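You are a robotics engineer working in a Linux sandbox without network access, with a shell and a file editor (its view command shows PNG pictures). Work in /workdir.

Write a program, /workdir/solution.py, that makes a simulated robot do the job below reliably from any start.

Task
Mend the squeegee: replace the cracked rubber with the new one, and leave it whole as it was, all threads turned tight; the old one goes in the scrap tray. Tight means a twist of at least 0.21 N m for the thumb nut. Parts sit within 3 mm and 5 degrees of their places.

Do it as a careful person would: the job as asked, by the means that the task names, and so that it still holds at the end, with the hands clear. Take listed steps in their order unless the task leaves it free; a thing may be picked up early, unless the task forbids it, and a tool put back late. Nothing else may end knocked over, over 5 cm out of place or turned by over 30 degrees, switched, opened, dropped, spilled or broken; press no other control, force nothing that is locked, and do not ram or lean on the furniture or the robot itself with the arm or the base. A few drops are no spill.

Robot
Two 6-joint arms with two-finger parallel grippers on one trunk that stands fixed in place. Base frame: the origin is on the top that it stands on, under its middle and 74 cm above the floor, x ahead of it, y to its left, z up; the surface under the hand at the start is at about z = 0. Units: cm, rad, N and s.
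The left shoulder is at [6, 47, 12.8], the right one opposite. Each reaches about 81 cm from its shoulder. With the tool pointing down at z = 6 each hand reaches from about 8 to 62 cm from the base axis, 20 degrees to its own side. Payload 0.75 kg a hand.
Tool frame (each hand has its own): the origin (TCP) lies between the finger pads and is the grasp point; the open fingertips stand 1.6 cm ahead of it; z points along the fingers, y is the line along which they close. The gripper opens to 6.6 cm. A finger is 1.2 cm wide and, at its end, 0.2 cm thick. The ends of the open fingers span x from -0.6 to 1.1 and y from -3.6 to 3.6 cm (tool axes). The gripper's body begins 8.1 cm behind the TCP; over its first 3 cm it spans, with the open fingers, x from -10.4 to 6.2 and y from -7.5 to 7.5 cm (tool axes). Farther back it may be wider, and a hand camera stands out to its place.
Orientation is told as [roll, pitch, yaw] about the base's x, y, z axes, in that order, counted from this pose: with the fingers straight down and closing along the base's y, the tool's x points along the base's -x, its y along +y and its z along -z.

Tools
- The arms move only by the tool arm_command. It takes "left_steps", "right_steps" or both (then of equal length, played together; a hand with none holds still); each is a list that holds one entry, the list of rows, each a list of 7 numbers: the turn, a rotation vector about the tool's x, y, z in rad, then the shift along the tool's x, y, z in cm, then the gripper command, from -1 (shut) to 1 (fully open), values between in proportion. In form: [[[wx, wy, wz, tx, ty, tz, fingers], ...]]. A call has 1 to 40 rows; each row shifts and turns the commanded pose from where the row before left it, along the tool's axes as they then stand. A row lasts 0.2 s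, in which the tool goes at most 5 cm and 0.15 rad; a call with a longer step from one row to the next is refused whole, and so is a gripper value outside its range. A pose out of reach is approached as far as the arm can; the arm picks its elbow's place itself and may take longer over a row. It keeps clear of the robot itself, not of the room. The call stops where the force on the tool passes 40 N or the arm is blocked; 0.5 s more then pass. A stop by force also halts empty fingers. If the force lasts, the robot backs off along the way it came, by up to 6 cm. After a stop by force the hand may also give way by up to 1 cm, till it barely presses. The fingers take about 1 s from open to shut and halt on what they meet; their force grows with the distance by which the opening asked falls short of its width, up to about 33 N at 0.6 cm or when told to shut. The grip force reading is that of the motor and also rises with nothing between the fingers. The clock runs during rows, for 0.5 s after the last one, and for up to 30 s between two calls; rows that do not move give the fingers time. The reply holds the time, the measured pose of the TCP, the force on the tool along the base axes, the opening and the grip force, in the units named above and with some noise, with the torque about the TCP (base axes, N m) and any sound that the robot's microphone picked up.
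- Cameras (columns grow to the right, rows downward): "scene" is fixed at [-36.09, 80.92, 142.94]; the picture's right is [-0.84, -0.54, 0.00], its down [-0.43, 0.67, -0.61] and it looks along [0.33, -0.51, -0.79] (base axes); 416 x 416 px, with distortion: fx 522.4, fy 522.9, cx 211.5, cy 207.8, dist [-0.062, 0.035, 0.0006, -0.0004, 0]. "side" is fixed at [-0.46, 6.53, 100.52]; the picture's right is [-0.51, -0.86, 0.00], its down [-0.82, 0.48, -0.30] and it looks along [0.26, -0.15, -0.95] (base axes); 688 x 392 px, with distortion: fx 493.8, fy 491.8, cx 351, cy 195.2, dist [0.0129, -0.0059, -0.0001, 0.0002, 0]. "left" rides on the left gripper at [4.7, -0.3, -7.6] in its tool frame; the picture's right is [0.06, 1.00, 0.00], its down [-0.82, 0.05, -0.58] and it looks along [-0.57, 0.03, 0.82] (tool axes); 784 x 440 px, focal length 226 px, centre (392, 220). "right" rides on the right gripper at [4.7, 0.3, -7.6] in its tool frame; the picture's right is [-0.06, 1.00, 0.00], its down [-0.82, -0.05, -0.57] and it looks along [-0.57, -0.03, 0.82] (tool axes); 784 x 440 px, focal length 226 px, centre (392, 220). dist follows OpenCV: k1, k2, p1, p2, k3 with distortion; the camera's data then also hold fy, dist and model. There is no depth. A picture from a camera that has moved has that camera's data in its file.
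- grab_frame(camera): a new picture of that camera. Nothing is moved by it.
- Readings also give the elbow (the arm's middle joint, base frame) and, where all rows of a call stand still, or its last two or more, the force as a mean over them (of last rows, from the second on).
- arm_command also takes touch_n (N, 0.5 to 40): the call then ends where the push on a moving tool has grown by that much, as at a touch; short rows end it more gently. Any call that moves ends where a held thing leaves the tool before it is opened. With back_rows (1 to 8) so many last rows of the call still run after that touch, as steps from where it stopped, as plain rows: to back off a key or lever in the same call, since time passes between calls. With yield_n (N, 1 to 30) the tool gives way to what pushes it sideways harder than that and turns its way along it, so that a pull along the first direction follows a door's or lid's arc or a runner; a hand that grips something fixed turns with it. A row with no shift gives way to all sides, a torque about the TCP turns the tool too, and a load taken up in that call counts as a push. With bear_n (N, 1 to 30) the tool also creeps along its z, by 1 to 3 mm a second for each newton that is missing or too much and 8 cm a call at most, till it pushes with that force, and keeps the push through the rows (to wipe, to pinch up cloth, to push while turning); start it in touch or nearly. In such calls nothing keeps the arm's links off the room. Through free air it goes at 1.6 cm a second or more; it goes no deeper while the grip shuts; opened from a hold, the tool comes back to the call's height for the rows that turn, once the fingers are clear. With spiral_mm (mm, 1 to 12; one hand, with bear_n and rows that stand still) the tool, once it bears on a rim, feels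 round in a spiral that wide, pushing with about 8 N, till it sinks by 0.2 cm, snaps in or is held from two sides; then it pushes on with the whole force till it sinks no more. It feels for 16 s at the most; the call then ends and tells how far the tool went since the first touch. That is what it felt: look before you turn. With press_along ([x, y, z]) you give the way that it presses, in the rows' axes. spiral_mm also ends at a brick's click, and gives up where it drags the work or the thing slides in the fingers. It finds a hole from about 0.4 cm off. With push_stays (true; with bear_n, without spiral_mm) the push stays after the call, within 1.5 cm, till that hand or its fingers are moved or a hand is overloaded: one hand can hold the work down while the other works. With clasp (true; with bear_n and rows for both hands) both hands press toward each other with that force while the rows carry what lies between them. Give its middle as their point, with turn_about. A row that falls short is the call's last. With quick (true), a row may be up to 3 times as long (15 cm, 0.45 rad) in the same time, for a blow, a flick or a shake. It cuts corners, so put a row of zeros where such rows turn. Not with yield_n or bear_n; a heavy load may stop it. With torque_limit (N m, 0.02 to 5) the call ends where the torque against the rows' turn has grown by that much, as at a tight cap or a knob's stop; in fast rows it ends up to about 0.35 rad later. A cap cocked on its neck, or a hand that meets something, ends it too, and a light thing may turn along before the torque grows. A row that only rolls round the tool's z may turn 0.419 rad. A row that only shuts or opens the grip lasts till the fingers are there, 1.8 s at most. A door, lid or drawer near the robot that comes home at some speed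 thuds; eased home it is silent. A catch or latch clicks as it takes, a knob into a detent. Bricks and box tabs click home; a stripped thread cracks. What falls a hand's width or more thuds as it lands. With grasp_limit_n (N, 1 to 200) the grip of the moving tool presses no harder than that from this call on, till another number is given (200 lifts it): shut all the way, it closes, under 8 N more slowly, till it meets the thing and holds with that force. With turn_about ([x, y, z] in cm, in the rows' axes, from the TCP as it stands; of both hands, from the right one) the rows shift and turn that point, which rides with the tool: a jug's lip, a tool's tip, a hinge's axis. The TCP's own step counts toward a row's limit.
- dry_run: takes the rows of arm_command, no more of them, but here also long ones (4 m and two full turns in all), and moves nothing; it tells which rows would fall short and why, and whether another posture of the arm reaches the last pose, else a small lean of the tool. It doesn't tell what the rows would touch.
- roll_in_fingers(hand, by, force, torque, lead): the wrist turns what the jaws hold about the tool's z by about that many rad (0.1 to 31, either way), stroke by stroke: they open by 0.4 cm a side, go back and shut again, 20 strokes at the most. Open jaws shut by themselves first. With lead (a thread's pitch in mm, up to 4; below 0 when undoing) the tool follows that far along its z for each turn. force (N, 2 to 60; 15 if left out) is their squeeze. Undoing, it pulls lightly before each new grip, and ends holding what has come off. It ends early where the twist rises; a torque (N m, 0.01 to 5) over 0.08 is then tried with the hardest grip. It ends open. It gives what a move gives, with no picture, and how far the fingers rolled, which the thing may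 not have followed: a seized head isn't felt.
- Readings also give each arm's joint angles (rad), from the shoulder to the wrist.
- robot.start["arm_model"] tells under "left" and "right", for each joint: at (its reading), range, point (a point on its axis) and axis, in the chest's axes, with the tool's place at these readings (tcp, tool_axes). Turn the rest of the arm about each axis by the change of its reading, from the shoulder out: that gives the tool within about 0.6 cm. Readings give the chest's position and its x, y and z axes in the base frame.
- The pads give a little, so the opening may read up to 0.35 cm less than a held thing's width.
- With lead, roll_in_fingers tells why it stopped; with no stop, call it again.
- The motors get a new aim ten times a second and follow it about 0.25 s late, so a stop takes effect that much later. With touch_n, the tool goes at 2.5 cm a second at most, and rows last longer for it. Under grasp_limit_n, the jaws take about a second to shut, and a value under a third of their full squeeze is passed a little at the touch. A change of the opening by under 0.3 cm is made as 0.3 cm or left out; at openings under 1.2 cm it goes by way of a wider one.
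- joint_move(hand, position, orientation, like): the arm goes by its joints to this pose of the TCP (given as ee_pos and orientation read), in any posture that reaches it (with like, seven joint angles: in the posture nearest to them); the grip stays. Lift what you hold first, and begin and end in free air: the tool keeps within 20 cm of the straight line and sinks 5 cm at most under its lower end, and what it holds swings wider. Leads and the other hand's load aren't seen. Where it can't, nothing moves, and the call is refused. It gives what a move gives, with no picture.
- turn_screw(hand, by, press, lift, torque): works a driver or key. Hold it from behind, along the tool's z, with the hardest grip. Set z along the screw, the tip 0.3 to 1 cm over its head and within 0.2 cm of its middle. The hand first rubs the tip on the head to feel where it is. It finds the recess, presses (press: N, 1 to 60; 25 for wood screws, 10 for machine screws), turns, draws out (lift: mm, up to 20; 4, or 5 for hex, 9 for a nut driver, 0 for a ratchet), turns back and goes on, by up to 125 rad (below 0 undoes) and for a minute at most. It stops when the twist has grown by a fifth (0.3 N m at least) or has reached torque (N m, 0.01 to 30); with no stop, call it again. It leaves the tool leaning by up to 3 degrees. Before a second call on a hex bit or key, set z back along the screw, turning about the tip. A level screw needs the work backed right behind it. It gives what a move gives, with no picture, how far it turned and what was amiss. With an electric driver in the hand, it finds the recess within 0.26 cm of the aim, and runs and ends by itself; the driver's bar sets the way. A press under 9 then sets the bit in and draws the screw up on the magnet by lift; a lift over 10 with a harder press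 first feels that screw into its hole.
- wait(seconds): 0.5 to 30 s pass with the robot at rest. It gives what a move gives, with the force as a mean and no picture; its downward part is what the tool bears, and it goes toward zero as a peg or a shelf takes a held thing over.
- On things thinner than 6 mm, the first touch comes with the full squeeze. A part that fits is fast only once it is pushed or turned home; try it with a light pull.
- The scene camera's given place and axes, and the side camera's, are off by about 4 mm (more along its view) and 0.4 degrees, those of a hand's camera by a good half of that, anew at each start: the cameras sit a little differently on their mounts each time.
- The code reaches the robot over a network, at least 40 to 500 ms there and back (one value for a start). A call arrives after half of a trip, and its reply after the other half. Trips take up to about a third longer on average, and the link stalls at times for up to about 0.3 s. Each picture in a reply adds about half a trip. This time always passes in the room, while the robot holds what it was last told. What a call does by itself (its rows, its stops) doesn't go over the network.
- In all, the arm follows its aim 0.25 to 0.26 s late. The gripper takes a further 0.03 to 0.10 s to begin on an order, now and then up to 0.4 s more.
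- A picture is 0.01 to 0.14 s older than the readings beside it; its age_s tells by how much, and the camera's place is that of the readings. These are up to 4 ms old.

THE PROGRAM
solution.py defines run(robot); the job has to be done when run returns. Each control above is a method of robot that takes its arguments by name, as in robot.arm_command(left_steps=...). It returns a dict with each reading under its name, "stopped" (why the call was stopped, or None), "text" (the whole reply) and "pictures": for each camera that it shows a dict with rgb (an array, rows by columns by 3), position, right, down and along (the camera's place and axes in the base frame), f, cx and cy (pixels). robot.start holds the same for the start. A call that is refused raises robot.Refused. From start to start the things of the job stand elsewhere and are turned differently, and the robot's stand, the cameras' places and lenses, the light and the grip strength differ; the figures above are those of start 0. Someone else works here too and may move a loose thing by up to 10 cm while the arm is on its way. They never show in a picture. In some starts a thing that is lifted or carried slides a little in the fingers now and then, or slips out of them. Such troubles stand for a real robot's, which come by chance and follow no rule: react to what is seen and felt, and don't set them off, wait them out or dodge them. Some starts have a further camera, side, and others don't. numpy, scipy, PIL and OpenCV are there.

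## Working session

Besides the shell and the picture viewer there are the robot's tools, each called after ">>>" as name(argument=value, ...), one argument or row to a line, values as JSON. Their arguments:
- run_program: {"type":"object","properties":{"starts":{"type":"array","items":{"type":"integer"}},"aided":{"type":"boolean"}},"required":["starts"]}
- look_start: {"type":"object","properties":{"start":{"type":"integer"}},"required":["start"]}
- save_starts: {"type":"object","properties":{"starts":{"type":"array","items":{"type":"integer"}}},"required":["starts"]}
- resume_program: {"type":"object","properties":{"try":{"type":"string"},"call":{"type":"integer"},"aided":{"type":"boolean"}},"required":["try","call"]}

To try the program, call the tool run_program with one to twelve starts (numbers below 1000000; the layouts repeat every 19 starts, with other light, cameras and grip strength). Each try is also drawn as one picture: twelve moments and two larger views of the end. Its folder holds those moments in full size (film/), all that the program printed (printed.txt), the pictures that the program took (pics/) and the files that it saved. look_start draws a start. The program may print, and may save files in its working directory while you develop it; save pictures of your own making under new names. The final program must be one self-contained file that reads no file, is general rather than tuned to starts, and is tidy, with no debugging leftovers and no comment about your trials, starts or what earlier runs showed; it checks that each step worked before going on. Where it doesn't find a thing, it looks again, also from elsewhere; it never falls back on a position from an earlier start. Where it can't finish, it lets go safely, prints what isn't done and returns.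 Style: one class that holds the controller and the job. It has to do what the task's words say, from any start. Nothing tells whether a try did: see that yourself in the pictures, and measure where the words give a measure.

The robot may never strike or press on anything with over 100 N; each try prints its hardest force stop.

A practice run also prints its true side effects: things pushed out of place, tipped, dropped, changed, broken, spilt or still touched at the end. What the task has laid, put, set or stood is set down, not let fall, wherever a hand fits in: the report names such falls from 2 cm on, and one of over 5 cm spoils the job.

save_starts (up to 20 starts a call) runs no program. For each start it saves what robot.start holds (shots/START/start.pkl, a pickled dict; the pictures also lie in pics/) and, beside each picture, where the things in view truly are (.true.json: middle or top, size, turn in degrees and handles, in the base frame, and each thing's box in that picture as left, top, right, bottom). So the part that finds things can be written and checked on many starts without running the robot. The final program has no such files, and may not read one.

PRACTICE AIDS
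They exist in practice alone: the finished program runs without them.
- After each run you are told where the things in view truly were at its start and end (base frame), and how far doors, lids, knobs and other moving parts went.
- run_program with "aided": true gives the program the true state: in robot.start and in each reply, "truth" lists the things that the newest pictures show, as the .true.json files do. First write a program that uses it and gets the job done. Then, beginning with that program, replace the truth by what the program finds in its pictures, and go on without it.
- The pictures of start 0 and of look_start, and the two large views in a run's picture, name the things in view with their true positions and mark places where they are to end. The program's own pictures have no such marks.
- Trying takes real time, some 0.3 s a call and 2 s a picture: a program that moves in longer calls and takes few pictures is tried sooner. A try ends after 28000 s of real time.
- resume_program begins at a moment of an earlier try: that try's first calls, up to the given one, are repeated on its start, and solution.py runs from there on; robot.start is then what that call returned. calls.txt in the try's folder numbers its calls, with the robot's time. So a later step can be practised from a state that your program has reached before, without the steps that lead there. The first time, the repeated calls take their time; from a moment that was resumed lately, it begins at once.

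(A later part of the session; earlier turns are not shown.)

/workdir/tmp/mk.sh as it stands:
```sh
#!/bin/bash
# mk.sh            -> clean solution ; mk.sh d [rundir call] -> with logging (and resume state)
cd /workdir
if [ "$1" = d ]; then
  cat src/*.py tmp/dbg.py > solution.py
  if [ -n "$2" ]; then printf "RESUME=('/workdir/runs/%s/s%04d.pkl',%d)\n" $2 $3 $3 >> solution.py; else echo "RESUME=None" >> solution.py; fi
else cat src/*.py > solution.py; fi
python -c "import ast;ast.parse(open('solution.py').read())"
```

```bash
cd /workdir && sed -n 301,600p src/e_job.py
```

```text
        arm.aim, arm.play = goal + change[:, 0], np.clip(arm.play + change[:, 1], 0.3 * PLAY, 2 * PLAY)

    def miss(self, arm, pose):
        """How far the tool is from a pose, heights counting half and turns as at the studs."""
        return np.linalg.norm(untwist(inverse(pose) @ self.where(arm.name)) * [1, 1, 0.5, 3, 3, STUD_X])

    def reach(self, arm, pose, within, pace=1.5):
        """Move till the tool is that near to the pose."""
        for _ in range(4):
            if self.miss(arm, pose) > within:
                self.move(arm, pose, pace)

    def rise(self, arm):
        here = self.where(arm.name)
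        if here[2, 3] < TRAVEL_HEIGHT - 0.8:
            self.move(arm, downward((*here[:2, 3], TRAVEL_HEIGHT), heading(here)), 1.5)

    def travel(self, arm, pose):
        """Go to a pose, or above it if it lies low, over the parts and with the other arm out of the way."""
        self.park(next(other for other in self.arms.values() if other is not arm))
        self.rise(arm)
        self.move(arm, self.near(arm, raised(pose, max(TRAVEL_HEIGHT - pose[2, 3], 0))), detour=True)

    def park(self, arm):
        rest = downward((arm.shoulder[0] + 24, arm.shoulder[1], 24), 0.0)
        if self.miss(arm, rest) > 5:
            self.rise(arm)
            self.move(arm, rest, detour=True)

    def press(self, arm, depth):
        """Bear down by aiming that far under the tool."""
        goal = self.angles_for(arm, raised(self.where(arm.name), -depth), arm.angles)
        if goal is None:
            raise Trouble(f"the {arm.name} arm can't bear down here")
        change = goal - arm.angles
        self.send(arm, [goal + np.sign(change) * arm.play * (abs(change) > 0.1 * abs(change).max())] * 3)

    def set_gap(self, arm, gap):
        arm.grip = float(np.clip(2 * gap / FULL_GAP - 1, -1, 1))
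        self.send(arm, [arm.aim] * 3)

    def open_for(self, arm, name):
        self.set_gap(arm, self.bodies[name].shape.width + 1.1)

    def grips(self, arm, name):
        """Whether the fingers' gap suits a part; one that lay askew may have turned between them."""
        width = SHAPES[name].width
        return (width - 0.6 if self.bodies[name].shape.steady else 0.4) < arm.gap < width + 0.25

    def shut_on(self, arm, name):
        self.set_gap(arm, 0.0)
        self.loosen(self.root(name), 0.15)
        if not self.grips(arm, name):
            raise Trouble(f"the fingers missed the {LABELS[name]}")

    def let_go(self, arm, name):
        self.send(arm, [arm.angles] * 2)
        self.open_for(arm, name)

    # ------------------------------------------------------------ looking

    def fixed_views(self):
        pictures = [self.robot.grab_frame(camera=camera)["pictures"][camera] for camera in self.fixed_cameras]
        return [make_view(picture, camera_pose(picture)) for picture in pictures]

    def view_from(self, arm):
        """A new picture from a hand; what was known of the arm's error has aged since the last one."""
        picture, own = self.robot.grab_frame(camera=arm.name)["pictures"][arm.name], self.slots[arm.name]
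        arm.error[9:] = 0.0
        self.forget(slice(own.start + 9, own.stop), ARM_REST)
        self.doubt[own, own] += np.diag(np.r_[ARM_DRIFT, np.zeros(6)] ** 2)
        self.bodies[arm.name].pose = self.tool_at(arm, arm.angles)
        view = make_view(picture, self.where(arm.name) @ arm.mount)
        mask_fingers(view, arm.mount, arm.gap)
        return view

    def stage(self, arm, root):
        """Copies of a hand, its camera, what it holds, and a part with all that lies on it."""
        bodies = {name: Record(**vars(body)) for name, body in self.bodies.items() if self.root(name) in (root, arm.name)}
        return {**bodies, "camera": Record(shape=None, pose=arm.mount, parent=arm.name)}

    def match(self, arm, view, root, guess=None):
        """Fit the hand, what it holds, and a part with all that lies on it to a view. Nothing is taken over yet.

        A guess (shape, pose, spread) replaces what was known of the part.
        """
        bodies = self.stage(arm, root)
        parts = [name for name in SHAPES if name in bodies]
        doubt, lens = self.doubt.copy(), np.zeros((6 + 6 * len(parts), len(self.doubt)))
        lens[:6, self.slots[arm.name]] = np.c_[forward(arm.chain, arm.angles + arm.error[:6])[1],
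                                               np.r_[bodies[arm.name].pose[:3, :3].T, np.zeros((3, 3))], np.eye(6)]
        expected = {arm.name: bodies[arm.name].pose}
        for i, name in enumerate(parts, 1):
            slot, body = self.slots[name], bodies[name]
            lens[6 * i:6 * i + 6, slot] = np.eye(6)
            if name == root and guess is not None:
                body.shape, body.pose, body.spread = guess
            elif body.parent == "handle":
                body.pose = raised(SEATS[name], (body.pose[2, 3] - CLAMP_TOP) * (name in NUTS))
            expected[name] = body.rest if body.parent == arm.name else body.pose
            if name == root and guess is None:
                doubt[slot, slot] += np.diag((0.05 * body.spread) ** 2)
            else:
                doubt[slot, :], doubt[:, slot] = 0.0, 0.0
                doubt[slot, slot] = np.diag(body.spread ** 2)
        fit = fit_scene(view, bodies, expected, lens @ doubt @ lens.T)
        if fit:
            fit.lens, fit.parts, fit.before = lens, parts, doubt
        return fit

    def accept(self, arm, fit):
        """Take a fit over: a Kalman update of both arms' errors and of the parts' poses."""
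        prior = fit.lens @ fit.before @ fit.lens.T
        gain = np.linalg.solve(prior, fit.lens @ fit.before).T
        change, doubt = gain @ fit.steps, fit.before - gain @ (prior - fit.doubt) @ gain.T
        self.doubt = (doubt + doubt.T) / 2
        for name, each in self.arms.items():
            each.error += change[self.slots[name]]
            each.shoulder = each.chain.points[1] + each.error[6:9]
            self.bodies[name].pose = self.tool_at(each, each.angles)
        arm.error[9:] += untwist(inverse(self.where(arm.name)) @ fit.bodies[arm.name].pose)
        for name in SHAPES:
            self.bodies[name].pose = self.bodies[name].pose @ twist(change[self.slots[name]])
        for name in [arm.name] + fit.parts:
            self.bodies[name] = fit.bodies[name]

    def shows(self, arm, *names, root=None):
        """Correct, from a new picture, parts that should be nearly where they are thought to be. Tells if they are."""
        fit = self.match(arm, self.view_from(arm), root or self.root(names[0]))
        if min(agreement(fit, name) for name in names) < AGREED:
            return False
        self.accept(arm, fit)
        return True

    def track(self, arm, *names, root=None):
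        if not self.shows(arm, *names, root=root):
            raise Trouble(f"the {LABELS[names[0]]} doesn't show where it should be")

    def patches(self, name):
        """What a part looks like from above, as patches for `search`."""
        if name != "handle":
            return [(SHAPES[name].paint, SHAPES[name].top, *SHAPES[name].box)]
        rubbers = [SHAPES[rubber].paint for rubber in ("old", "new") if self.on(rubber) == "handle"]
        ends, edge = (-LENGTH / 2, LENGTH / 2), STRIP_WIDTH / 2
        return ([("brown", 2.0, *ends, edge if rubbers else PLATE_FRONT, RIDGE_BACK)]
                + [(paint, 1.8, *ends, RUBBER_FRONT, -edge if self.on("strip") == "handle" else edge) for paint in rubbers])

    def locate(self, view, name, allowed, lift=0.0):
        """Where in the allowed cells a part shows best if it lies that far above the top, and how well."""
        if not allowed.any():
            return None, 0.0
        others = [carry(self.where(other), SHAPES[other].edges["point"]) for other in SHAPES if self.on(other) in HANDS]
        others += [carry(self.where(twin), SHAPES[twin].edges["point"] * (2, 2, 1)) for twin in NUTS
                   if name in NUTS and twin != name and twin not in self.missing]
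        view = blanked(view, others + ([] if self.board is None else [carry(self.board, board_rim(1.0))]))
        if name == "strip":
            return search_holes(view, STRIP_THICK + lift, allowed)
        return search(view, [(paint, height + lift, *box) for paint, height, *box in self.patches(name)], allowed)

    def guesses(self, view, name, lift):
        """The forms and poses that a part may have near its last place, going by its colours; the least changed come first."""
        known = self.where(name)
        guess, score = self.locate(view, name, np.linalg.norm(CELLS - known[:2, 3], axis=-1) < 14, lift)
        if score < 0.15:
            return []
        forms = [form for form in FORMS[name] if form.steady or lift]
        if name in NUTS:
            return [(form, flat(*guess[:2, 3], lift, yaw_of(known) + turn)) for form in forms for turn in ([0] if form.round else TURNS)]
        ways = [guess @ flat(0, 0, lift), guess @ flat(0, sum(self.footprint(name)[2:]), lift, np.pi)]
        ways.sort(key=lambda way: abs(wrap(yaw_of(way) - yaw_of(known))))
        return [(form, way) for form in forms for way in ways[:1 if name in ("tray", "strip") else 2]]

    def sight(self, arm, name):
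        """Find a loose part in a new picture, even if it lies some way off or, after a fall, on something else."""
        view = self.view_from(arm)
        fits = [self.match(arm, view, name)]
        fits += [self.match(arm, view, name, (*guess, LYING)) for guess in self.guesses(view, name, 0.0)]
        if name in self.fallen and max(agreement(fit, name) for fit in fits) < 0.85:
            guesses = [(*guess, ASKEW) for lift in (0.3, 1.5, 2.7, 3.9) for guess in self.guesses(view, name, lift)]
            if name == "strip":  # wedged in the groove it mirrors the ridge, and its holes hardly show
                guesses += [(form, self.where("handle") @ flat(x, GROOVE_Y, PLATE_TOP), WEDGED) for form in FORMS[name][1:] for x in range(-6, 7, 2)]
            askew = max((self.match(arm, view, name, guess) for guess in guesses), key=lambda fit: support(fit, name), default=None)
            if agreement(askew, name) > 0.55:
                body = askew.bodies[name]
                fits.append(self.match(arm, view, name, (*levelled(SHAPES[name], body.pose @ body.shape.lie), body.spread)))
        fit = fits[np.argmax([support(fit, name) * (1 - 0.03 * min(rank, 3)) for rank, fit in enumerate(fits)])]
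        if agreement(fit, name) < AGREED:
            return False
        self.accept(arm, fit)
        arm.knows.add(name)
        return True

    def survey(self):
        """Clear the fixed cameras' view, and find the leaflet, which the hands must not touch."""
        for arm in self.arms.values():
            self.park(arm)
        views = self.fixed_views()
        board, score = search_board(views)
        if score > 0.35:
            self.board = board
        return views

    def overviews(self, places):
        """Ever more laborious sets of views of the top, at last from high over each of these places."""
        yield self.fixed_views()
        yield self.survey()
        for place in places:
            arm = min(self.arms.values(), key=lambda arm: np.linalg.norm(place - arm.shoulder[:2]))
            self.travel(arm, downward((*place, LOOKOUT_HEIGHT), self.bearing(arm, *place)))
            yield [self.view_from(arm)]

    def leads(self, name):
        """Places where a part may lie: twice where it was last, then where it shows in ever new views."""
        last = [self.where(name)] * (name in self.seen)
        yield from 2 * last
        for views in self.overviews([pose[:2, 3] for pose in last] + LOOKOUTS):
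            found = [self.locate(view, name, WORKSPACE & in_range(view)) for view in views]
            guess, score = max(found, key=lambda result: result[1])
            if score > 0.35:
                yield guess

    def hover(self, arm, name, yaw):
        """Go to where the camera overlooks a part; a nut is seen from nearer and more aslant."""
        box = self.footprint(name)
        middle = carry(self.where(name), (0, (box[2] + box[3]) / 2, 0))
        height, back = (TRAVEL_HEIGHT, 5.0) if name in NUTS else (HOVER_HEIGHT, 1.5)
        self.travel(arm, downward((*middle[:2], height), yaw) @ frame((back, 0, 0)))

    def vantage(self, name, skew=0.0):
        """The arm and heading that overlook a part most easily, across its length or skewed from that."""
        pose = self.where(name)
        return max(((arm, yaw_of(pose) + skew + turn) for arm in self.arms.values() for turn in (np.pi / 2, -np.pi / 2)),
                   key=lambda way: self.ease(way[0], *pose[:2, 3], HOVER_HEIGHT, way[1]))

    def find(self, name):
        """Follow the leads till a part is sighted, after each vain look from another side."""
        last = self.where(name)
        for guess in self.leads(name):
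            self.assume(name, None, guess)
            self.loosen(name, 1.5)
            arm, yaw = self.vantage(name, 1.4 * self.vain_looks)
            self.set_gap(arm, FULL_GAP)
            self.hover(arm, name, yaw)
            if self.sight(arm, name):
                self.missing.remove(name)
                self.seen.add(name)
                self.vain_looks = 0
                return self.settle(name)
            self.vain_looks += 1
        self.assume(name, None, last)
        raise Trouble(f"the {LABELS[name]} can't be found")

    def settle(self, name):
        """Note a part that has fallen onto its own seat, or the cracked rubber that has fallen into the tray, as lying there."""
        if name not in self.fallen or self.tipped(name):
            return
        ends = np.array([(0, 0, 0)] if name in NUTS else [(x, 0, 0) for x in (-LENGTH / 2, LENGTH / 2)])
        off = abs(carry(inverse(self.where("handle") @ SEATS[name]) @ self.where(name), ends) - ends).max(0)
        in_tray = carry(inverse(self.where("tray")) @ self.where(name), SHAPES[name].edges["point"])
        if (off < (0.6, 0.6, 1.2 if name in NUTS else 0.35)).all():
            self.assume(name, "handle", raised(SEATS[name], off[2] * (name in NUTS)))
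            self.fallen.remove(name)
        elif name == "old" and box_distance(in_tray, SHAPES["tray"].box).max() < 0 and in_tray[:, 2].max() < TRAY_HEIGHT:
            self.hand_over(name, "tray")
            self.fallen.remove(name)

    def miss_part(self, name):
        self.missing.append(name)
        for arm in self.arms.values():
            arm.knows.discard(name)
        raise Trouble(f"the {LABELS[name]} isn't where it was")
```

```bash
cd /workdir && sed -n 1,260p src/f_job.py
```

```text
    # ------------------------------------------------------------ planning

    def grip_pose(self, name, yaw):
        """The tool's pose for gripping a part in its middle, with a heading as near to `yaw` as it allows."""
        part, form = self.where(name), self.bodies[name].shape
        turn, tips = yaw - yaw_of(part), form.tips + 0.7 * abs(part[2, 1])  # if it leans, one finger stands lower
        return part @ downward((0, 0, TIP + tips), turn if form.round else turn - wrap(turn, np.pi))

    def goals(self, name):
        """The poses in which a part may end."""
        if name == "old":
            return [self.where("tray") @ flat(0, 0, TRAY_FLOOR, turn) for turn in (0, np.pi)]
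        return [self.where("handle") @ SEATS[name] @ flat(yaw=turn) for turn in (TURNS if name in NUTS else [0])]

    def strain(self, arm, tool):
        """A cost for working near the limits of an arm's reach."""
        return shortfall(self.ease_at(arm, tool), EASY, 0.3)

    def effort(self, arm, tool):
        """A small cost that prefers, of equally easy ways, the one nearest to where a hand is."""
        roll = wrap(self.bearing(arm, *tool[:2, 3]) - heading(tool))
        return 0.01 * np.linalg.norm(tool[:2, 3] - self.where(arm.name)[:2, 3]) + 0.1 * abs(roll - arm.side * arm.angles[5])

    def in_others(self, name, points):
        """Whether any of these points lie within another part than this one."""
        return any(in_solid(self.bodies[other].shape, carry(inverse(self.where(other)), points)).any() for other in SHAPES if other != name)

    def hindrance(self, name, tool):
        """A cost for fingers that would come down on another part, and for each like grip that has failed."""
        across = SWEPT + (0, self.bodies[name].shape.width / 2, 0)
        hit = self.in_others(name, carry(tool, np.r_[across, across * (1, -1, 1)]))
        alike = [np.linalg.norm(untwist(inverse(tool) @ failed) * [1, 1, 1, 3, 3, 3]) < 2 for failed in self.failed_grips]
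        return 30 * hit + 6 * sum(alike)

    def plan(self, name, goals):
        """The easiest way to take a part, and whether that grip gets it to a goal without setting it down."""
        part, ways = self.where(name), []
        form = self.bodies[name].shape
        turns, shifts = TURNS if form.round else (0, np.pi), [0] if name in NUTS else (0, -3, 3, -6, 6, -7.5, 7.5)
        flank = form.edges["point"][:, 2].max() if abs(form.tipped) > 40 else form.top
        lifts = np.arange(0, flank - form.tips - 0.3, 0.25)
        for arm, turn, shift, lift in product(self.arms.values(), turns, shifts, lifts):
            tool = self.grip_pose(name, yaw_of(part) + turn) @ frame((shift, 0, -lift))
            start = self.strain(arm, tool) + self.effort(arm, tool) + self.hindrance(name, tool) + abs(shift) + 10 * lift
            end = min((self.strain(arm, goal @ inverse(part) @ tool) for goal in goals), default=0.0)
            ways.append(Record(arm=arm, tool=tool, start=start, end=end + abs(shift) * bool(goals)))
        by_halves = min(way.end for way in ways) + 8
        way = min(ways, key=lambda way: way.start + min(way.end, by_halves))
        return way, way.end < by_halves

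    def room_map(self):
        """For each cell of the top: its distance from the known things and from any others that show."""
        cells = np.dstack([CELLS, np.zeros(CELLS.shape[:2])])
        gaps = [box_distance(carry(inverse(self.where(name)), cells), self.footprint(name)) - 10 * (name in self.missing)
                for name in SHAPES if self.on(name) is None and name in self.seen]
        gaps += [np.linalg.norm(CELLS - (x, y), axis=-1) - radius for x, y, radius in POSTS]
        if self.board is not None:
            gaps.append(box_distance(carry(inverse(self.board), cells), (-BOARD_WIDTH / 2, BOARD_WIDTH / 2, 0, BOARD_DEPTH)) - 4.0)
        room = np.min(gaps, axis=0)
        strange = np.any([not_bare(view) for view in self.fixed_views()], axis=0) & (room > 4)
        strange = cv2.morphologyEx(strange.astype(np.uint8), cv2.MORPH_OPEN, np.ones((4, 4), np.uint8))
        return np.minimum(room, cv2.distanceTransform(1 - strange, cv2.DIST_L2, 5) * CELL).astype(np.float32)

    def free_spot(self, arm, name, goals):
        """A free place on the top for the held part, from which it can be taken on to one of the goals."""
        room, part, tool = self.room_map(), self.where(name), self.where(arm.name)
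        turn, best, (x, y) = heading(tool) - yaw_of(part), (np.inf, None), CELLS[::2, ::2].transpose(2, 0, 1)
        half = int(LENGTH / 2 / CELL) + 1
        around = np.stack(np.meshgrid(*[np.arange(-half, half + 1) * CELL] * 2, [0.0], indexing="ij"), -1)[:, :, 0]
        ends = [(max(self.ease(other, *carry(goal, (0, 0, TIP)), yaw_of(goal) + flip) for goal in goals), other, flip)
                for other in self.arms.values() for flip in (0, np.pi) if goals] or [(EASY, arm, turn)]
        onward = [(other, flip) for end, other, flip in ends if end >= min(max(end[0] for end in ends), ENOUGH)]
        shared = np.max([np.hypot(x - each.shoulder[0], y - each.shoulder[1]) for each in self.arms.values()], axis=0) < ARM_SPAN + 2
        general = 0.1 * np.hypot(x - part[0, 3], y - part[1, 3]) + np.maximum(12 - x, 0) + 1.5 * shared
        for change in np.arange(-12, 12) * np.pi / 12:
            yaw = yaw_of(part) + change
            covered = (box_distance(carry(flat(yaw=-yaw), around), SHAPES[name].box) < 0.1).astype(np.uint8)
            dx, dy, _ = carry(flat(yaw=change), tool[:3, 3] - part[:3, 3])
            ease = np.minimum(self.ease(arm, x + dx, y + dy, TIP, yaw + turn),
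                              np.max([self.ease(other, x, y, TIP, yaw + flip) for other, flip in onward], axis=0))
            cost = general + 0.5 * abs(change) + shortfall(cv2.erode(room, covered)[::2, ::2], 4.0, 1.5) + shortfall(ease, EASY, 1.2) / 2
            cell = np.unravel_index(cost.argmin(), cost.shape)
            best = min(best, (cost[cell], flat(x[cell], y[cell], yaw=yaw)), key=lambda spot: spot[0])
        return best[1]

    def tipping_spot(self, arm):
        """A free place on the top for a nut, with room for the hand to lean both ways across the arm."""
        (x, y), here = CELLS[::2, ::2].transpose(2, 0, 1), self.where(arm.name)
        yaw = self.bearing(arm, x, y) + np.pi / 2
        steps = np.arange(-15, 19, 3.0)[:, None, None]
        xs, ys = x + steps * np.cos(yaw), y + steps * np.sin(yaw)
        room = sample(self.room_map(), np.stack([ys - CELLS[0, 0, 1], xs - CELLS[0, 0, 0]], -1) / CELL).min(0)
        cost = (shortfall(room, 8.0, 5.0) + shortfall(self.ease(arm, xs, ys, TIP, yaw).min(0), 2 * EASY, 1.2)
                + 0.1 * np.hypot(x - here[0, 3], y - here[1, 3]) + np.maximum(12 - xs.min(0), 0))
        cell = np.unravel_index(cost.argmin(), cost.shape)
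        return flat(x[cell], y[cell], yaw=yaw[cell])

    # ------------------------------------------------------------ taking and putting

    def overlook(self, arm, name, yaw):
        """Look at a part from above; if it has been moved, the plan has to be made anew."""
        root, before, tipped = self.root(name), self.where(name), self.tipped(name)
        self.hover(arm, root, yaw)
        if not self.sight(arm, root):
            self.miss_part(root)
        if np.linalg.norm(self.where(name)[:2, 3] - before[:2, 3]) > 4 or abs(self.tipped(name) - tipped) > 25:
            raise Trouble(f"the {LABELS[root]} has been moved")

    def approach(self, arm, name, yaw, offset=np.eye(4)):
        """Bring the open fingers round a part, with that offset from the plain grip."""
        self.open_for(arm, name)
        self.overlook(arm, name, yaw)
        self.travel(arm, self.grip_pose(name, yaw) @ offset)
        for height in (3.5, 0.0):
            self.reach(arm, raised(self.grip_pose(name, yaw) @ offset, height), 0.25)
            self.track(arm, name)
        self.reach(arm, self.grip_pose(name, yaw) @ offset, 0.15)
        if self.miss(arm, self.grip_pose(name, yaw) @ offset) > 0.5:
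            raise Trouble(f"the fingers don't get round the {LABELS[name]}")

    def push_clear(self, name):
        """Push a fallen bar along its length if the fingers don't fit round it where it lies."""
        if name in NUTS or name not in self.fallen or self.hindrance(name, self.plan(name, [])[0].tool) < 10:
            return

        def axis(*places):
            return carry(self.where(name) @ self.bodies[name].shape.lie, [(x, 0, SHAPES[name].middle - 0.2) for x in places])

        def stroke(sign, yaw):
            return [downward(point + TIP * UP, yaw) for point in axis(-sign * (LENGTH / 2 + 2.0), sign * (PUSH - LENGTH / 2))]

        def cost(arm, sign, yaw):
            later = flat(*(axis(sign * (PUSH + 7.0)) - axis(0.0))[0]) @ self.grip_pose(name, yaw)
            beyond = sign * np.r_[-LENGTH / 2 - np.linspace(0.5, 3.0, 6), LENGTH / 2 + np.linspace(0.5, PUSH, 10)]
            return (sum(self.strain(arm, tool) for tool in [*stroke(sign, yaw), later])
                    + self.hindrance(name, later) + 40 * self.in_others(name, axis(*beyond)))

        along = yaw_of(self.where(name))
        arm, sign, yaw = min(product(self.arms.values(), (1, -1), (along, along + np.pi)), key=lambda way: cost(*way))
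        self.set_gap(arm, FULL_GAP)
        self.overlook(arm, name, yaw)
        start, end = stroke(sign, yaw)
        self.set_gap(arm, 0.0)
        self.travel(arm, start)
        self.reach(arm, raised(start, 3.5), 0.25)
        self.move(arm, start, 0.7)
        self.move(arm, end, 0.7, touching=True)
        self.bodies[name].pose = self.where(name) @ flat(sign * PUSH)
        self.loosen(name, 1.0)
        self.rise(arm)
        self.set_gap(arm, FULL_GAP)
        self.overlook(arm, name, yaw)

    def take(self, arm, name, tool):
        root, yaw = self.root(name), heading(tool)
        self.failed_grips.append(tool)
        self.approach(arm, name, yaw, inverse(self.grip_pose(name, yaw)) @ tool)
        self.shut_on(arm, name)
        self.failed_grips.pop()
        self.hold(arm, name)
        self.move(arm, raised(self.where(arm.name), STUD_TOP + 1.0 - self.where(name)[2, 3]), 0.7)
        self.loosen(root, 0.3)
        self.check_hold(arm, name)

    def hold(self, arm, name):
        if self.bodies[name].shape.round:
            self.bodies[name].pose = self.bodies[name].pose @ flat(yaw=heading(self.where(arm.name)) - yaw_of(self.where(name)))
        self.hand_over(name, arm.name)
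        self.fallen.discard(name)
        if name in ("old", "new") and not self.tipped(name):
            self.bodies[name].shape = rubber(SHAPES[name].paint, min(arm.gap + 0.05, RUBBER_WIDTH))

    def check_hold(self, arm, name):
        if not self.grips(arm, name):
            raise Trouble(f"the {LABELS[name]} has slipped out")
        self.shows(arm, name)

    def tool_for(self, name, pose):
        """The tool's pose that puts the held part at this pose."""
        return pose @ inverse(self.bodies[name].pose)

    def set_down(self, arm, name, pose, parent=None):
        self.travel(arm, self.tool_for(name, pose))
        self.check_hold(arm, name)
        self.reach(arm, self.tool_for(name, raised(pose, 1.2)), 0.3)
        self.move(arm, self.tool_for(name, raised(pose, -0.1)), 0.5, touching=True)
        self.let_go(arm, name)
        lying = flat(*self.where(name)[:2, 3], pose[2, 3], yaw_of(self.where(name)))
        self.assume(name, parent, inverse(self.where(parent)) @ lying if parent else lying)
        self.seen.add(name)
        self.rise(arm)
        self.check_place(arm, name)

    def check_place(self, arm, name):
        if not (self.bodies[name].shape.steady and self.shows(arm, name)):
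            self.lose(name)
            raise Trouble(f"the {LABELS[name]} doesn't lie where it was put")

    def set_aside(self, arm, name, goals=()):
        """Put the held part on a free place; if it is held on edge, lean it so that it comes to lie flat."""
        needs_room = name in NUTS and (self.tipped(name) or self.bodies[name].pose[2, 2] > -0.9)
        spot = self.tipping_spot(arm) if needs_room else self.free_spot(arm, name, goals)
        if arm.gap < 0.65 * SHAPES[name].width:
            spot = spot @ twist(np.array([0, 0, 0.4, -0.5 * np.sign(self.tipped(name)), 0, 0]))
        self.set_down(arm, name, spot)

    def peek(self, arm, name, root, goal):
        """With a part in the hand, look past it at where it is to go."""
        tool, view = self.tool_for(name, raised(goal, STUD_TOP + 2.5 - goal[2, 3])), self.view_from(arm)

        def merit(pose):
            bodies = self.stage(arm, root)
            bodies[arm.name].pose = pose
            edges = outline(view, bodies)
            along, across = (((edges.owner != name) & (edges.lengthwise == way)).sum() for way in (True, False))
            return min(along, 25) + min(across, 80) - 4 * np.linalg.norm(pose[:2, 3] - tool[:2, 3])

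        shifts = [(2.0, 0.0, 0.0)] if name in NUTS else product((4.0, 7.0), (-7.0, -4.0, 4.0, 7.0), [0.0])
        self.travel(arm, max((self.near(arm, tool @ frame(shift)) for shift in shifts), key=merit))
        self.check_hold(arm, name)
        if not self.sight(arm, root):
            self.miss_part(root)

    def easiest_goal(self, arm, name):
        tools = [self.tool_for(name, goal) for goal in self.goals(name)]
        return int(np.argmin([self.strain(arm, tool) + self.effort(arm, tool) for tool in tools]))

    def lay_in_tray(self, arm, name):
        choice = self.easiest_goal(arm, name)
        self.peek(arm, name, "tray", self.goals(name)[choice])
        self.set_down(arm, name, self.goals(name)[choice], "tray")

    def is_under(self, arm, name, height):
        """Look whether the held part has got under that height at its studs."""
        self.loosen("handle", 0.1)
        self.track(arm, name, root="handle")
        holes = [(0, 0, 0)] if name in NUTS else [(x, 0, 0) for x in (-STUD_X, STUD_X)]
        return carry(inverse(self.where("handle")) @ self.where(name), holes)[:, 2].max() < height

    def sinks(self, arm, name, at):
        """Lower the held part over the studs; if it lands on their tops, feel round for its holes."""
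        for height in (STUD_TOP - 0.55, STUD_TOP - 0.9):
            self.move(arm, at(height), 0.25, touching=True)
            if not self.is_under(arm, name, height + 0.3):
                before = self.where(arm.name)
                self.play_rows(arm, [np.zeros(6)] * 3, arm.aim, bear_n=4, spiral_mm=4)
                dragged = (self.where(arm.name) - before)[:2, 3]
                if np.linalg.norm(dragged) > 0.4:
                    self.bodies["handle"].pose = flat(*dragged) @ self.where("handle")
                self.loosen("handle", 0.3)
                return self.is_under(arm, name, STUD_TOP - 0.6)
        return True

    def slip_on(self, arm, name):
        """Line the held part's holes up with the studs, lower it over them, and let it go on its seat."""
        choice = self.easiest_goal(arm, name)

        def at(height):
            goal = self.goals(name)[choice]
```

```bash
cd /workdir && sed -n 261,520p src/f_job.py; cat tmp/dbg.py
```

```text
            return self.tool_for(name, raised(goal, height - goal[2, 3]))

        for _ in range(2):
            self.peek(arm, name, "handle", self.goals(name)[choice])
            self.travel(arm, at(STUD_TOP))
            self.reach(arm, at(STUD_TOP + 0.8), 0.2)
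            for _ in range(5):
                self.track(arm, "handle", name)
                if self.miss(arm, at(STUD_TOP + 0.3)) < 0.07:
                    break
                self.reach(arm, at(STUD_TOP + 0.3), 0.06)
            if self.sinks(arm, name, at):
                break
        else:
            raise Trouble(f"the {LABELS[name]} doesn't go over the studs")
        height = THREAD_TOP if name in NUTS else SEATS[name][2, 3]
        self.move(arm, raised(self.where(arm.name), height - 0.05 - self.where(name)[2, 3]), 0.5, touching=True)
        self.let_go(arm, name)
        self.assume(name, "handle", raised(SEATS[name], height - SEATS[name][2, 3]))
        self.loosen("handle", 0.3)
        self.rise(arm)
        self.check_place(arm, name)

    def take_off(self, name):
        self.push_clear(name)
        way, _ = self.plan(name, [])
        self.take(way.arm, name, way.tool)
        self.set_aside(way.arm, name)
        return way.arm

    def deliver(self, name):
        """Take a part to where it belongs, or half way if no arm reaches both places."""
        place = "tray" if name == "old" else "handle"
        self.push_clear(name)
        way, direct = self.plan(name, self.goals(name))
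        while direct and place not in way.arm.knows:
            self.overlook(way.arm, place, self.bearing(way.arm, *self.where(place)[:2, 3]))
            way, direct = self.plan(name, self.goals(name))
        self.take(way.arm, name, way.tool)
        if not direct:
            self.set_aside(way.arm, name, self.goals(name))
        elif name == "old":
            self.lay_in_tray(way.arm, name)
        else:
            self.slip_on(way.arm, name)

    # ------------------------------------------------------------ the thumb nuts

    def turn_over(self, nut):
        """Take a toppled nut to where there is room, and tip it back onto its collar by quarter turns."""
        arm = self.take_off(nut)
        while self.tipped(nut) in (90, 180):
            spot = self.where(nut)
            self.take(arm, nut, self.grip_pose(nut, yaw_of(spot)) @ LEANING)
            held, next_form = self.bodies[nut], toppled(SHAPES[nut], self.tipped(nut) - 90)
            held.pose = held.rest = held.pose @ held.shape.lie @ inverse(next_form.lie)
            held.shape = next_form
            self.set_down(arm, nut, spot)
        self.overlook(arm, nut, heading(self.where(arm.name)))

    def stroke_range(self, nut):
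        """The arm that turns a nut best, and the wrist angles between which its hand is clear of the posts."""
        (x, y, z), ways = self.where(nut)[:3, 3], []
        rolls = np.linspace(-ROLL_RANGE, ROLL_RANGE, 58)
        for arm in self.arms.values():
            bearing = self.bearing(arm, x, y)
            gaps = self.clearance(arm, x, y, z + TIP, bearing - rolls)
            clear = gaps >= min(0.0, np.median(gaps))
            runs = np.split(np.arange(len(rolls)), np.flatnonzero(np.diff(clear)) + 1)
            run = max(runs, key=lambda run: clear[run].sum())
            stretch = np.linalg.norm(np.array([x, y, z + TIP + WRIST]) - arm.shoulder)
            score = min(ARM_SPAN - stretch, EASY) * 2 + np.ptp(rolls[run]) - self.effort(arm, downward((x, y, z), bearing))
            ways.append((score, arm, rolls[run[0]], rolls[run[-1]]))
        return max(ways, key=lambda way: way[0])[1:]

    def heading_for(self, arm, nut, roll):
        return self.bearing(arm, *self.where(nut)[:2, 3]) - roll - arm.side * arm.error[5]

    def regrip(self, arm, nut, roll):
        """Let the nut go, roll the wrist back to this angle, and centre the fingers on the nut again."""
        self.let_go(arm, nut)
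        self.roll_to(arm, roll)
        self.loosen("handle", 0.3)
        self.track(arm, nut, "handle")
        self.reach(arm, self.grip_pose(nut, heading(self.where(arm.name))), 0.13)

    def height_of(self, nut):
        return self.bodies[nut].pose[2, 3]

    def unscrew(self, nut):
        """Turn a nut off its stud and set it aside. Bearing down keeps the handle from turning with it."""
        arm, low, high = self.stroke_range(nut)
        self.approach(arm, nut, self.heading_for(arm, nut, high))
        self.tightenings[nut] = 0
        expected, loose = 0.0, self.height_of(nut) > CLAMP_TOP + 0.1
        for strokes in range(15 + int(60 / (high - low))):
            expected, yaw = max(expected, self.height_of(nut)), yaw_of(self.where("handle"))
            self.shut_on(arm, nut)
            if strokes == 0 and expected > THREAD_TOP - 0.1 and self.comes_off(arm, nut):
                return self.set_aside(arm, nut)
            self.press(arm, 0.35 if loose else 0.9)
            stuck = self.roll_to(arm, low, torque_limit=0.2) if loose else self.roll_to(arm, high - 0.7, 0.1)
            expected += (high - arm.side * arm.angles[5]) * PITCH / (2 * np.pi)
            if expected > THREAD_TOP + 0.07 and self.comes_off(arm, nut):
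                return self.set_aside(arm, nut)
            self.regrip(arm, nut, high)
            loose = not stuck and abs(wrap(yaw_of(self.where("handle")) - yaw)) < 0.2
        raise Trouble(f"the {LABELS[nut]} doesn't come off")

    def comes_off(self, arm, nut):
        """Lift the gripped nut a little; if the handle comes along, go back down."""
        tool, on_stud = self.where(arm.name), self.bodies[nut].pose
        self.hold(arm, nut)
        self.move(arm, raised(tool, 0.8), 0.4, touching=True)
        self.loosen("handle", 0.3)
        fit = self.match(arm, self.view_from(arm), "handle")
        if min(agreement(fit, nut), agreement(fit, "handle")) > AGREED:
            if (inverse(placed(fit.bodies, "handle")) @ placed(fit.bodies, nut))[2, 3] > on_stud[2, 3] + 0.35:
                self.accept(arm, fit)
                self.move(arm, raised(self.where(arm.name), 1.2), 0.5)
                return True
        self.move(arm, tool, 0.4, touching=True)
        self.assume(nut, "handle", on_stud)
        return False

    def screw_down(self, nut):
        """Run a nut down its stud and turn it tight."""
        arm, low, high = self.stroke_range(nut)
        self.approach(arm, nut, self.heading_for(arm, nut, low))
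        seated, first = self.tightenings[nut] > 0, self.height_of(nut) - CLAMP_TOP
        for strokes in range(15 + int(60 / (high - low))):
            left = self.height_of(nut) - CLAMP_TOP
            if left < -0.3:
                self.lose(nut)
                raise Trouble(f"the {LABELS[nut]} is upside down")
            if left > max(0.25, first + 0.3 - strokes * (high - low) * PITCH / (2 * np.pi)):
                self.unscrew(nut)
                raise Trouble(f"the {LABELS[nut]} didn't run down its stud")
            self.shut_on(arm, nut)
            if seated:
                if self.nip_up(arm, high):
                    self.tightenings[nut] += 1
                    self.let_go(arm, nut)
                    self.loosen("handle", 0.5)
                    return self.rise(arm)
                seated = False
            else:
                self.press(arm, 0.25)
                stopped = self.roll_to(arm, high, 0.41 if left > 0.2 else 0.15, torque_limit=0.15)
                seated = stopped is not None and left < 0.25
                if not stopped and left > 0.2:
                    arm.drags.append(arm.twist)
            self.regrip(arm, nut, low)
        raise Trouble(f"the {LABELS[nut]} doesn't get tight")

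    def nip_up(self, arm, high):
        """Turn on in small steps till the twist, beyond the wrist's own drag, has three times been over the mark."""
        drag, over = np.mean(arm.drags) if arm.drags else 0.15, 0
        self.press(arm, 0.5)
        for _ in range(16):
            if arm.side * arm.aim[5] > high:
                break
            self.send(arm, [arm.aim + np.r_[np.zeros(5), arm.side * 0.05]] * 2)
            over = over + 1 if arm.twist - drag > TIGHT else 0
            if over == 3:
                return True
        return False

    # ------------------------------------------------------------ the whole job

    def inspect(self, root):
        """Have a last look at the squeegee or the tray, and at each part that belongs there."""
        arm, yaw = self.vantage(root)
        self.set_gap(arm, FULL_GAP)
        self.overlook(arm, root, yaw)
        for name in SHAPES:
            if self.on(name) == root:
                self.track(arm, name)
                if name in NUTS and self.height_of(name) > CLAMP_TOP + 0.15:
                    self.tightenings[name] = 1
                    raise Trouble(f"the {LABELS[name]} stands too high")
        self.unchecked.remove(root)

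    def steps_left(self):
        """What remains to be done, in order, as (words, step, part)."""
        steps = []
        if self.on("new") != "handle":
            steps += [("unscrew", self.unscrew, nut) for nut in NUTS if self.on(nut) == "handle"]
            steps += [("take off", self.take_off, "strip")] * (self.on("strip") == "handle")
        steps += [("scrap", self.deliver, "old")] * (self.on("old") != "tray")
        for name in ("new", "strip", *NUTS):
            if self.on(name) != "handle" or self.on("new") != "handle":
                steps.append(("fit", self.deliver, name))
            if name in NUTS and self.tightenings[name] == 0:
                steps.append(("screw down", self.screw_down, name))
        steps += [("tighten again", self.screw_down, nut) for nut in NUTS if self.tightenings[nut] < 2]
        steps += [("check", self.inspect, root) for root in self.unchecked]
        in_the_way = [name for name in sorted(self.fallen) if self.tipped(name) or steps[0][1:] != (self.deliver, name)]
        return ([("find", self.find, name) for name in self.missing]
                + [("turn over", self.turn_over, nut) for nut in NUTS if self.tipped(nut)]
                + [("pick up", self.take_off, name) for name in in_the_way] + steps)

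    def recover(self):
        """After trouble: free the hands, and note what they have dropped."""
        for arm in self.arms.values():
            name = self.held_by(arm)
            if name and self.grips(arm, name):
                self.rise(arm)
                self.set_aside(arm, name)
                continue
            if name:
                self.lose(name)
            if arm.grip == -1:
                self.set_gap(arm, arm.gap + 1.1)
            self.rise(arm)

    def attempt(self, step, *arguments):
        try:
            step(*arguments)
        except (Trouble, self.robot.Refused) as trouble:
            print(f"Trouble: {trouble}.")
            return False
        return True

    def run(self):
        tried = []
        self.attempt(self.survey)
        while self.steps_left() and tried.count(self.steps_left()[0]) < 10:
            tried.append(self.steps_left()[0])
            if not self.attempt(*tried[-1][1:]) and not any(self.attempt(self.recover) for _ in range(3)):
                break
        for arm in self.arms.values():
            if self.held_by(arm):
                self.attempt(self.let_down, arm)
            self.attempt(self.park, arm)
        left = [f"{words} the {LABELS[name]}" for words, _, name in self.steps_left()]
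        print("Not done: " + "; ".join(left) + "." if left else "The squeegee is mended.")

    def let_down(self, arm):
        """Lower what a hand still holds till it rests on whatever is under it, and let it go."""
        name = self.held_by(arm)
        goal = self.angles_for(arm, raised(self.where(arm.name), -self.where(name)[2, 3]), arm.angles)
        self.send(arm, [arm.angles if goal is None else goal], touch_n=8)
        self.let_go(arm, name)
        self.lose(name)


def run(robot):
    Mender(robot).run()

import pickle, time, traceback
np.set_printoptions(precision=3, suppress=True, linewidth=200)
def log(*a):
    with open('log.txt', 'a') as f: print(*a, file=f)
def draw(view,fit,S=2):
    im=cv2.resize(np.clip(view.rgb,0,255).astype(np.uint8)[...,::-1],None,fx=S,fy=S,interpolation=cv2.INTER_CUBIC)
    m=cv2.resize(view.clear,None,fx=S,fy=S)<.5
    im[m]=im[m]*np.array([1,.7,.7])
    e=getattr(fit,'edges',None)
    if e is not None:
        for i,p in enumerate(e.pixel):
            cv2.circle(im,(int((p[0]+.5)*S*16-8),int((p[1]+.5)*S*16-8)),20,(255,255,0) if e.met[i] else (255,0,255),-1,cv2.LINE_AA,4)
    return im
class Spy:
    def __init__(s, robot, n=0):
        s.robot=robot; s.start=robot.start; s.Refused=robot.Refused; s.n=n; s.last=robot.start; s.pic=None; s.truth=None
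    def __getattr__(s, name):
        f=getattr(s.robot,name)
        def call(**k):
            s.n+=1
            r=f(**k)
            if name=='grab_frame':
                s.pic=r['pictures'][k['camera']]; s.truth=r.get('truth'); log(f'#{s.n} grab',k['camera']); return r
            if name=='dry_run': return r
            s.last=r
            h='left' if ('left_steps' in k or k.get('hand')=='left') else 'right'
            o={a:b for a,b in k.items() if not a.endswith('_steps')}
            extra=[l for l in r['text'].split('\n') if not l.startswith(('time','left','right','chest'))]
            log(f'#{s.n} t={r["time"]} {h[0]}',len(k[h+'_steps'][0]) if h+'_steps' in k else name,o or '','pos',r[h+'_ee_pos'],'q6',r[h+'_joint angles'][6],'F',r[h+'_contact_force'],'Tz',r[h+'_ft_torque'][2],'gap',r[h+'_finger_gap'],r[h+'_gripper_force'],'STOP' if r['stopped'] else '',r['stopped'] or '',extra or '')
            return r
        return call
def short(P):
    return np.r_[P[:3,3],np.degrees(Rotation.from_matrix(P[:3,:3]).as_euler('xyz'))].round(2).tolist()
def tally(fit,n):
    e=fit.edges; own=e.owner==n
    return '+'.join(f'{e.met[own&(e.lengthwise==w)].sum()}/{(own&(e.lengthwise==w)).sum()}' for w in (True,False))
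def state_of(s):
    d={k:v for k,v in vars(s).items() if k!='robot'}
    d['bodies']={n:Record(**{**vars(b),'shape':b.shape and ('form',b.shape.tipped)}) for n,b in s.bodies.items()}
    return pickle.dumps(d)
def restore_state(cls,data,robot=None):
    s=cls.__new__(cls); vars(s).update(pickle.loads(data)); s.robot=robot
    vars(s).setdefault('fallen',set()); vars(s).setdefault('board',None); vars(s).setdefault('vain_looks',0); vars(s).setdefault('failed_grips',[]); vars(s).setdefault('unchecked',['handle','tray'])
    for a in s.arms.values(): vars(a).setdefault('knows',set(SHAPES))
    for n,b in s.bodies.items():
        vars(b).setdefault('rest',b.pose)
        if b.shape: tip=b.shape[1] if isinstance(b.shape,tuple) else 90*(int(b.shape)-1)
        if b.shape and tip: b.shape=toppled(SHAPES[n],tip)
        elif b.shape: b.shape=rubber(SHAPES[n].paint,min(s.arms[b.parent].gap+.05,5.5)) if n in ('old','new') and b.parent in HANDS else SHAPES[n]
    return s
class Debug(Mender):
    def view_from(s,arm):
        v=super().view_from(arm)
        pic=dict(s.robot.pic); pic['rgb']=cv2.imencode('.png',pic['rgb'],[cv2.IMWRITE_PNG_COMPRESSION,1])[1]
        pickle.dump((arm.name,pic,state_of(s)),open(f'v{s.robot.n:04d}.pkl','wb'))
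        for t in s.robot.truth or []:
            if 'leaflet' not in t['name'] and 'centre' in t: log('      TRUE',t['name'],t.get('centre'),t.get('yaw'),t.get('tilt'),t.get('foot_top_z'))
        return v
    def match(s,arm,view,root,guess=None):
        fit=super().match(arm,view,root,guess)
        if fit is None: log('   fit',root,'NONE'); return fit
        if guess is not None and guess[0].tipped and agreement(fit,root)<.7: return fit
        log('   fit',root,f'guess{guess[0].tipped:.0f}' if guess is not None else '',{n:tally(fit,n) for n in fit.parts},'tool',fit.steps[:6].round(2))
        return fit
    def accept(s,arm,fit):
        super().accept(arm,fit)
        for n in fit.parts:
            if (fit.edges.owner==n).any():
                b=s.bodies[n]
                log('      ',n+(f'~{b.shape.tipped:.0f}' if b.shape.tipped else ''),b.parent,short(b.pose),*(['on handle',short(inverse(s.where('handle'))@s.where(n))] if b.parent==arm.name and 'handle' in fit.parts else []))
    def move(s,arm,pose,*a,**k):
        super().move(arm,pose,*a,**k)
        m=untwist(inverse(pose)@s.where(arm.name))
        log('     to',pose[:3,3].round(2),'miss',(m[:3]*10).round(1),'mm',(m[3:]*1e3).round(0))
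def _traced(name):
    f=getattr(Mender,name)
    def g(s,*a,**k):
        words=[getattr(x,'name',x) if not isinstance(x,(np.ndarray,list)) and not callable(x) else '..' for x in a]
        log(f'== {name}',*words,f'@{s.robot.n}')
        if name in ('find','turn_over','unscrew','take_off','deliver','screw_down','recover','inspect'): open(f's{s.robot.n:04d}.pkl','wb').write(state_of(s))
        try: r=f(s,*a,**k)
        except Trouble as e:
            if not getattr(e,'told',0): log('!! TROUBLE in',name,e); e.told=1
            raise
        if name in ('free_spot','tipping_spot'): log('   ->',short(r))
        if name=='plan': log('   ->',r[0].arm.name,round(heading(r[0].tool),2),'cost',round(r[0].start,1),round(r[0].end,1),r[1])
        if name in ('sinks','stroke_range','sight','comes_off','nip_up'): log('   ->',[getattr(x,'name',x) for x in r] if isinstance(r,tuple) else r)
        return r
    setattr(Debug,name,g)
for _n in ('push_clear','inspect','turn_over','tipping_spot','lose','find','unscrew','take_off','deliver','screw_down','recover','plan','free_spot','approach','set_down','peek','slip_on','stroke_range','sight','comes_off','nip_up','sinks'): _traced(_n)
def run(robot):
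    if RESUME: restore_state(Debug,open(RESUME[0],'rb').read(),Spy(robot,RESUME[1])).run()
    else: Debug(Spy(robot)).run()
```

```bash
cd /workdir && cp -r src tmp/src_v9 && tmp/mk.sh d && tail -2 solution.py && cat tmp/askew.py && cat tmp/lib.py && cat tmp/neg.py
```

```text
    else: Debug(Spy(robot)).run()
RESUME=None
# askew.py part truename : replay sight() on all stored views of a fallen part, compare with the truth
exec(open('/workdir/tmp/lib.py').read())
import re
from multiprocessing import Pool
name,tn=sys.argv[1:3]
cases=[]
for f in sorted(glob.glob('/workdir/runs/03[1-9]_*/log.txt')+glob.glob('/workdir/runs/04*/log.txt')):
    L=open(f).read().split('\n'); run=f.split('/')[-2]
    for i,l in enumerate(L):
        if re.match(f'== sight \\w+ {name} @',l):
            m=re.match(r'#(\d+) grab',L[i+1]); t=[x for x in L[i+2:i+11] if x.strip().startswith('TRUE '+tn)]
            if m and t:
                c,yaw,tilt=re.search(r'(\[.*?\]) (\S+) (\S+)',t[0]).groups()
                if 6<float(tilt)<174: cases.append((run,int(m[1]),eval(c),float(tilt)))
seen=set(); keep=[]
for c in cases:
    k=(c[0],tuple(c[2]),c[3])
    if sum(1 for x in keep if (x[0],tuple(x[2]),x[3])==k)<2: keep.append(c)
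def one(c):
    run,n,cen,tilt=c
    s,arm,v=restore(run,n); s.view_from=lambda arm:v
    if not s.sight(arm,name): return run,n,tilt,None
    b=s.bodies[name]; P=s.where(name)@b.shape.lie; m=carry(P,(0,0,SHAPES[name].middle))
    return run,n,tilt,(np.degrees(np.arccos(abs(P[2,2]))),m[2]-cen[2])
with Pool(2) as p: R=p.map(one,keep)
errs=[]
for run,n,tilt,r in R:
    t=min(tilt,180-tilt); errs.append(99 if r is None else abs(r[0]-t))
    if errs[-1]>3: print(run[:3]+run[-3:],n,t,'->','none' if r is None else f'{r[0]:.0f} dz{r[1]:.2f}',end=' | ')
print('\n',len(R),'views; median',np.median(errs).round(1),'over 3:',sum(e>3 for e in errs),'over 8:',sum(e>8 for e in errs))
import glob,pickle,sys,json,time
for _f in sorted(glob.glob('/workdir/src/*.py')): pass
exec(compile(''.join(open(_f).read() for _f in sorted(glob.glob('/workdir/src/*.py'))+['/workdir/tmp/dbg.py']),'all','exec'))
sys.path.insert(0,'/workdir/tmp')
from mont import mont
def log(*a): print(*a)
def reading(r,h): return frame(r[h+'_ee_pos'],Rotation.from_euler('xyz',r[h+'_orientation']).as_matrix()@POINTING_DOWN)
def restore(run,n):
    name,pic,state=pickle.load(open(f'/workdir/runs/{run}/v{int(n):04d}.pkl','rb'))
    pic['rgb']=cv2.imdecode(pic['rgb'],1)
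    s=restore_state(Mender,state); arm=s.arms[name]
    v=make_view(pic,s.where(name)@arm.mount); mask_fingers(v,arm.mount,arm.gap)
    return s,arm,v
def report(fit):
    if fit is None: print('none'); return
    for n in fit.parts:
        if (fit.edges.owner==n).any(): print('   ',n,fit.bodies[n].parent,tally(fit,n),short(fit.bodies[n].pose))
def truths(st):
    T={}
    for f in glob.glob(f'/workdir/shots/{st}/pics/*.true.json'):
        for t in json.load(open(f))['things']: T[t['name']]=t
    return T
# groove hypotheses on views in which the strip is NOT in the groove
exec(open('/workdir/tmp/lib.py').read())
import re
out=[]
for f in sorted(glob.glob('/workdir/runs/037_*/log.txt')):
    L=open(f).read().split('\n'); run=f.split('/')[-2]
    ns=[int(re.match(r'#(\d+)',L[i+1])[1]) for i,l in enumerate(L) if re.match(r'== sight \w+ handle @',l)]
    for n in ns[2:8]:
        s,arm,v=restore(run,n)
        if s.on('strip') in HANDS or s.on('strip')=='handle': continue
        s.lose('strip')
        fits=[s.match(arm,v,'strip',(form,s.where('handle')@flat(x,GROOVE_Y,PLATE_TOP),WEDGED)) for form in FORMS['strip'][1:] for x in range(-6,7,2)]
        out.append(round(float(max(agreement(f,'strip') for f in fits)),2))
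print(sorted(out))
```

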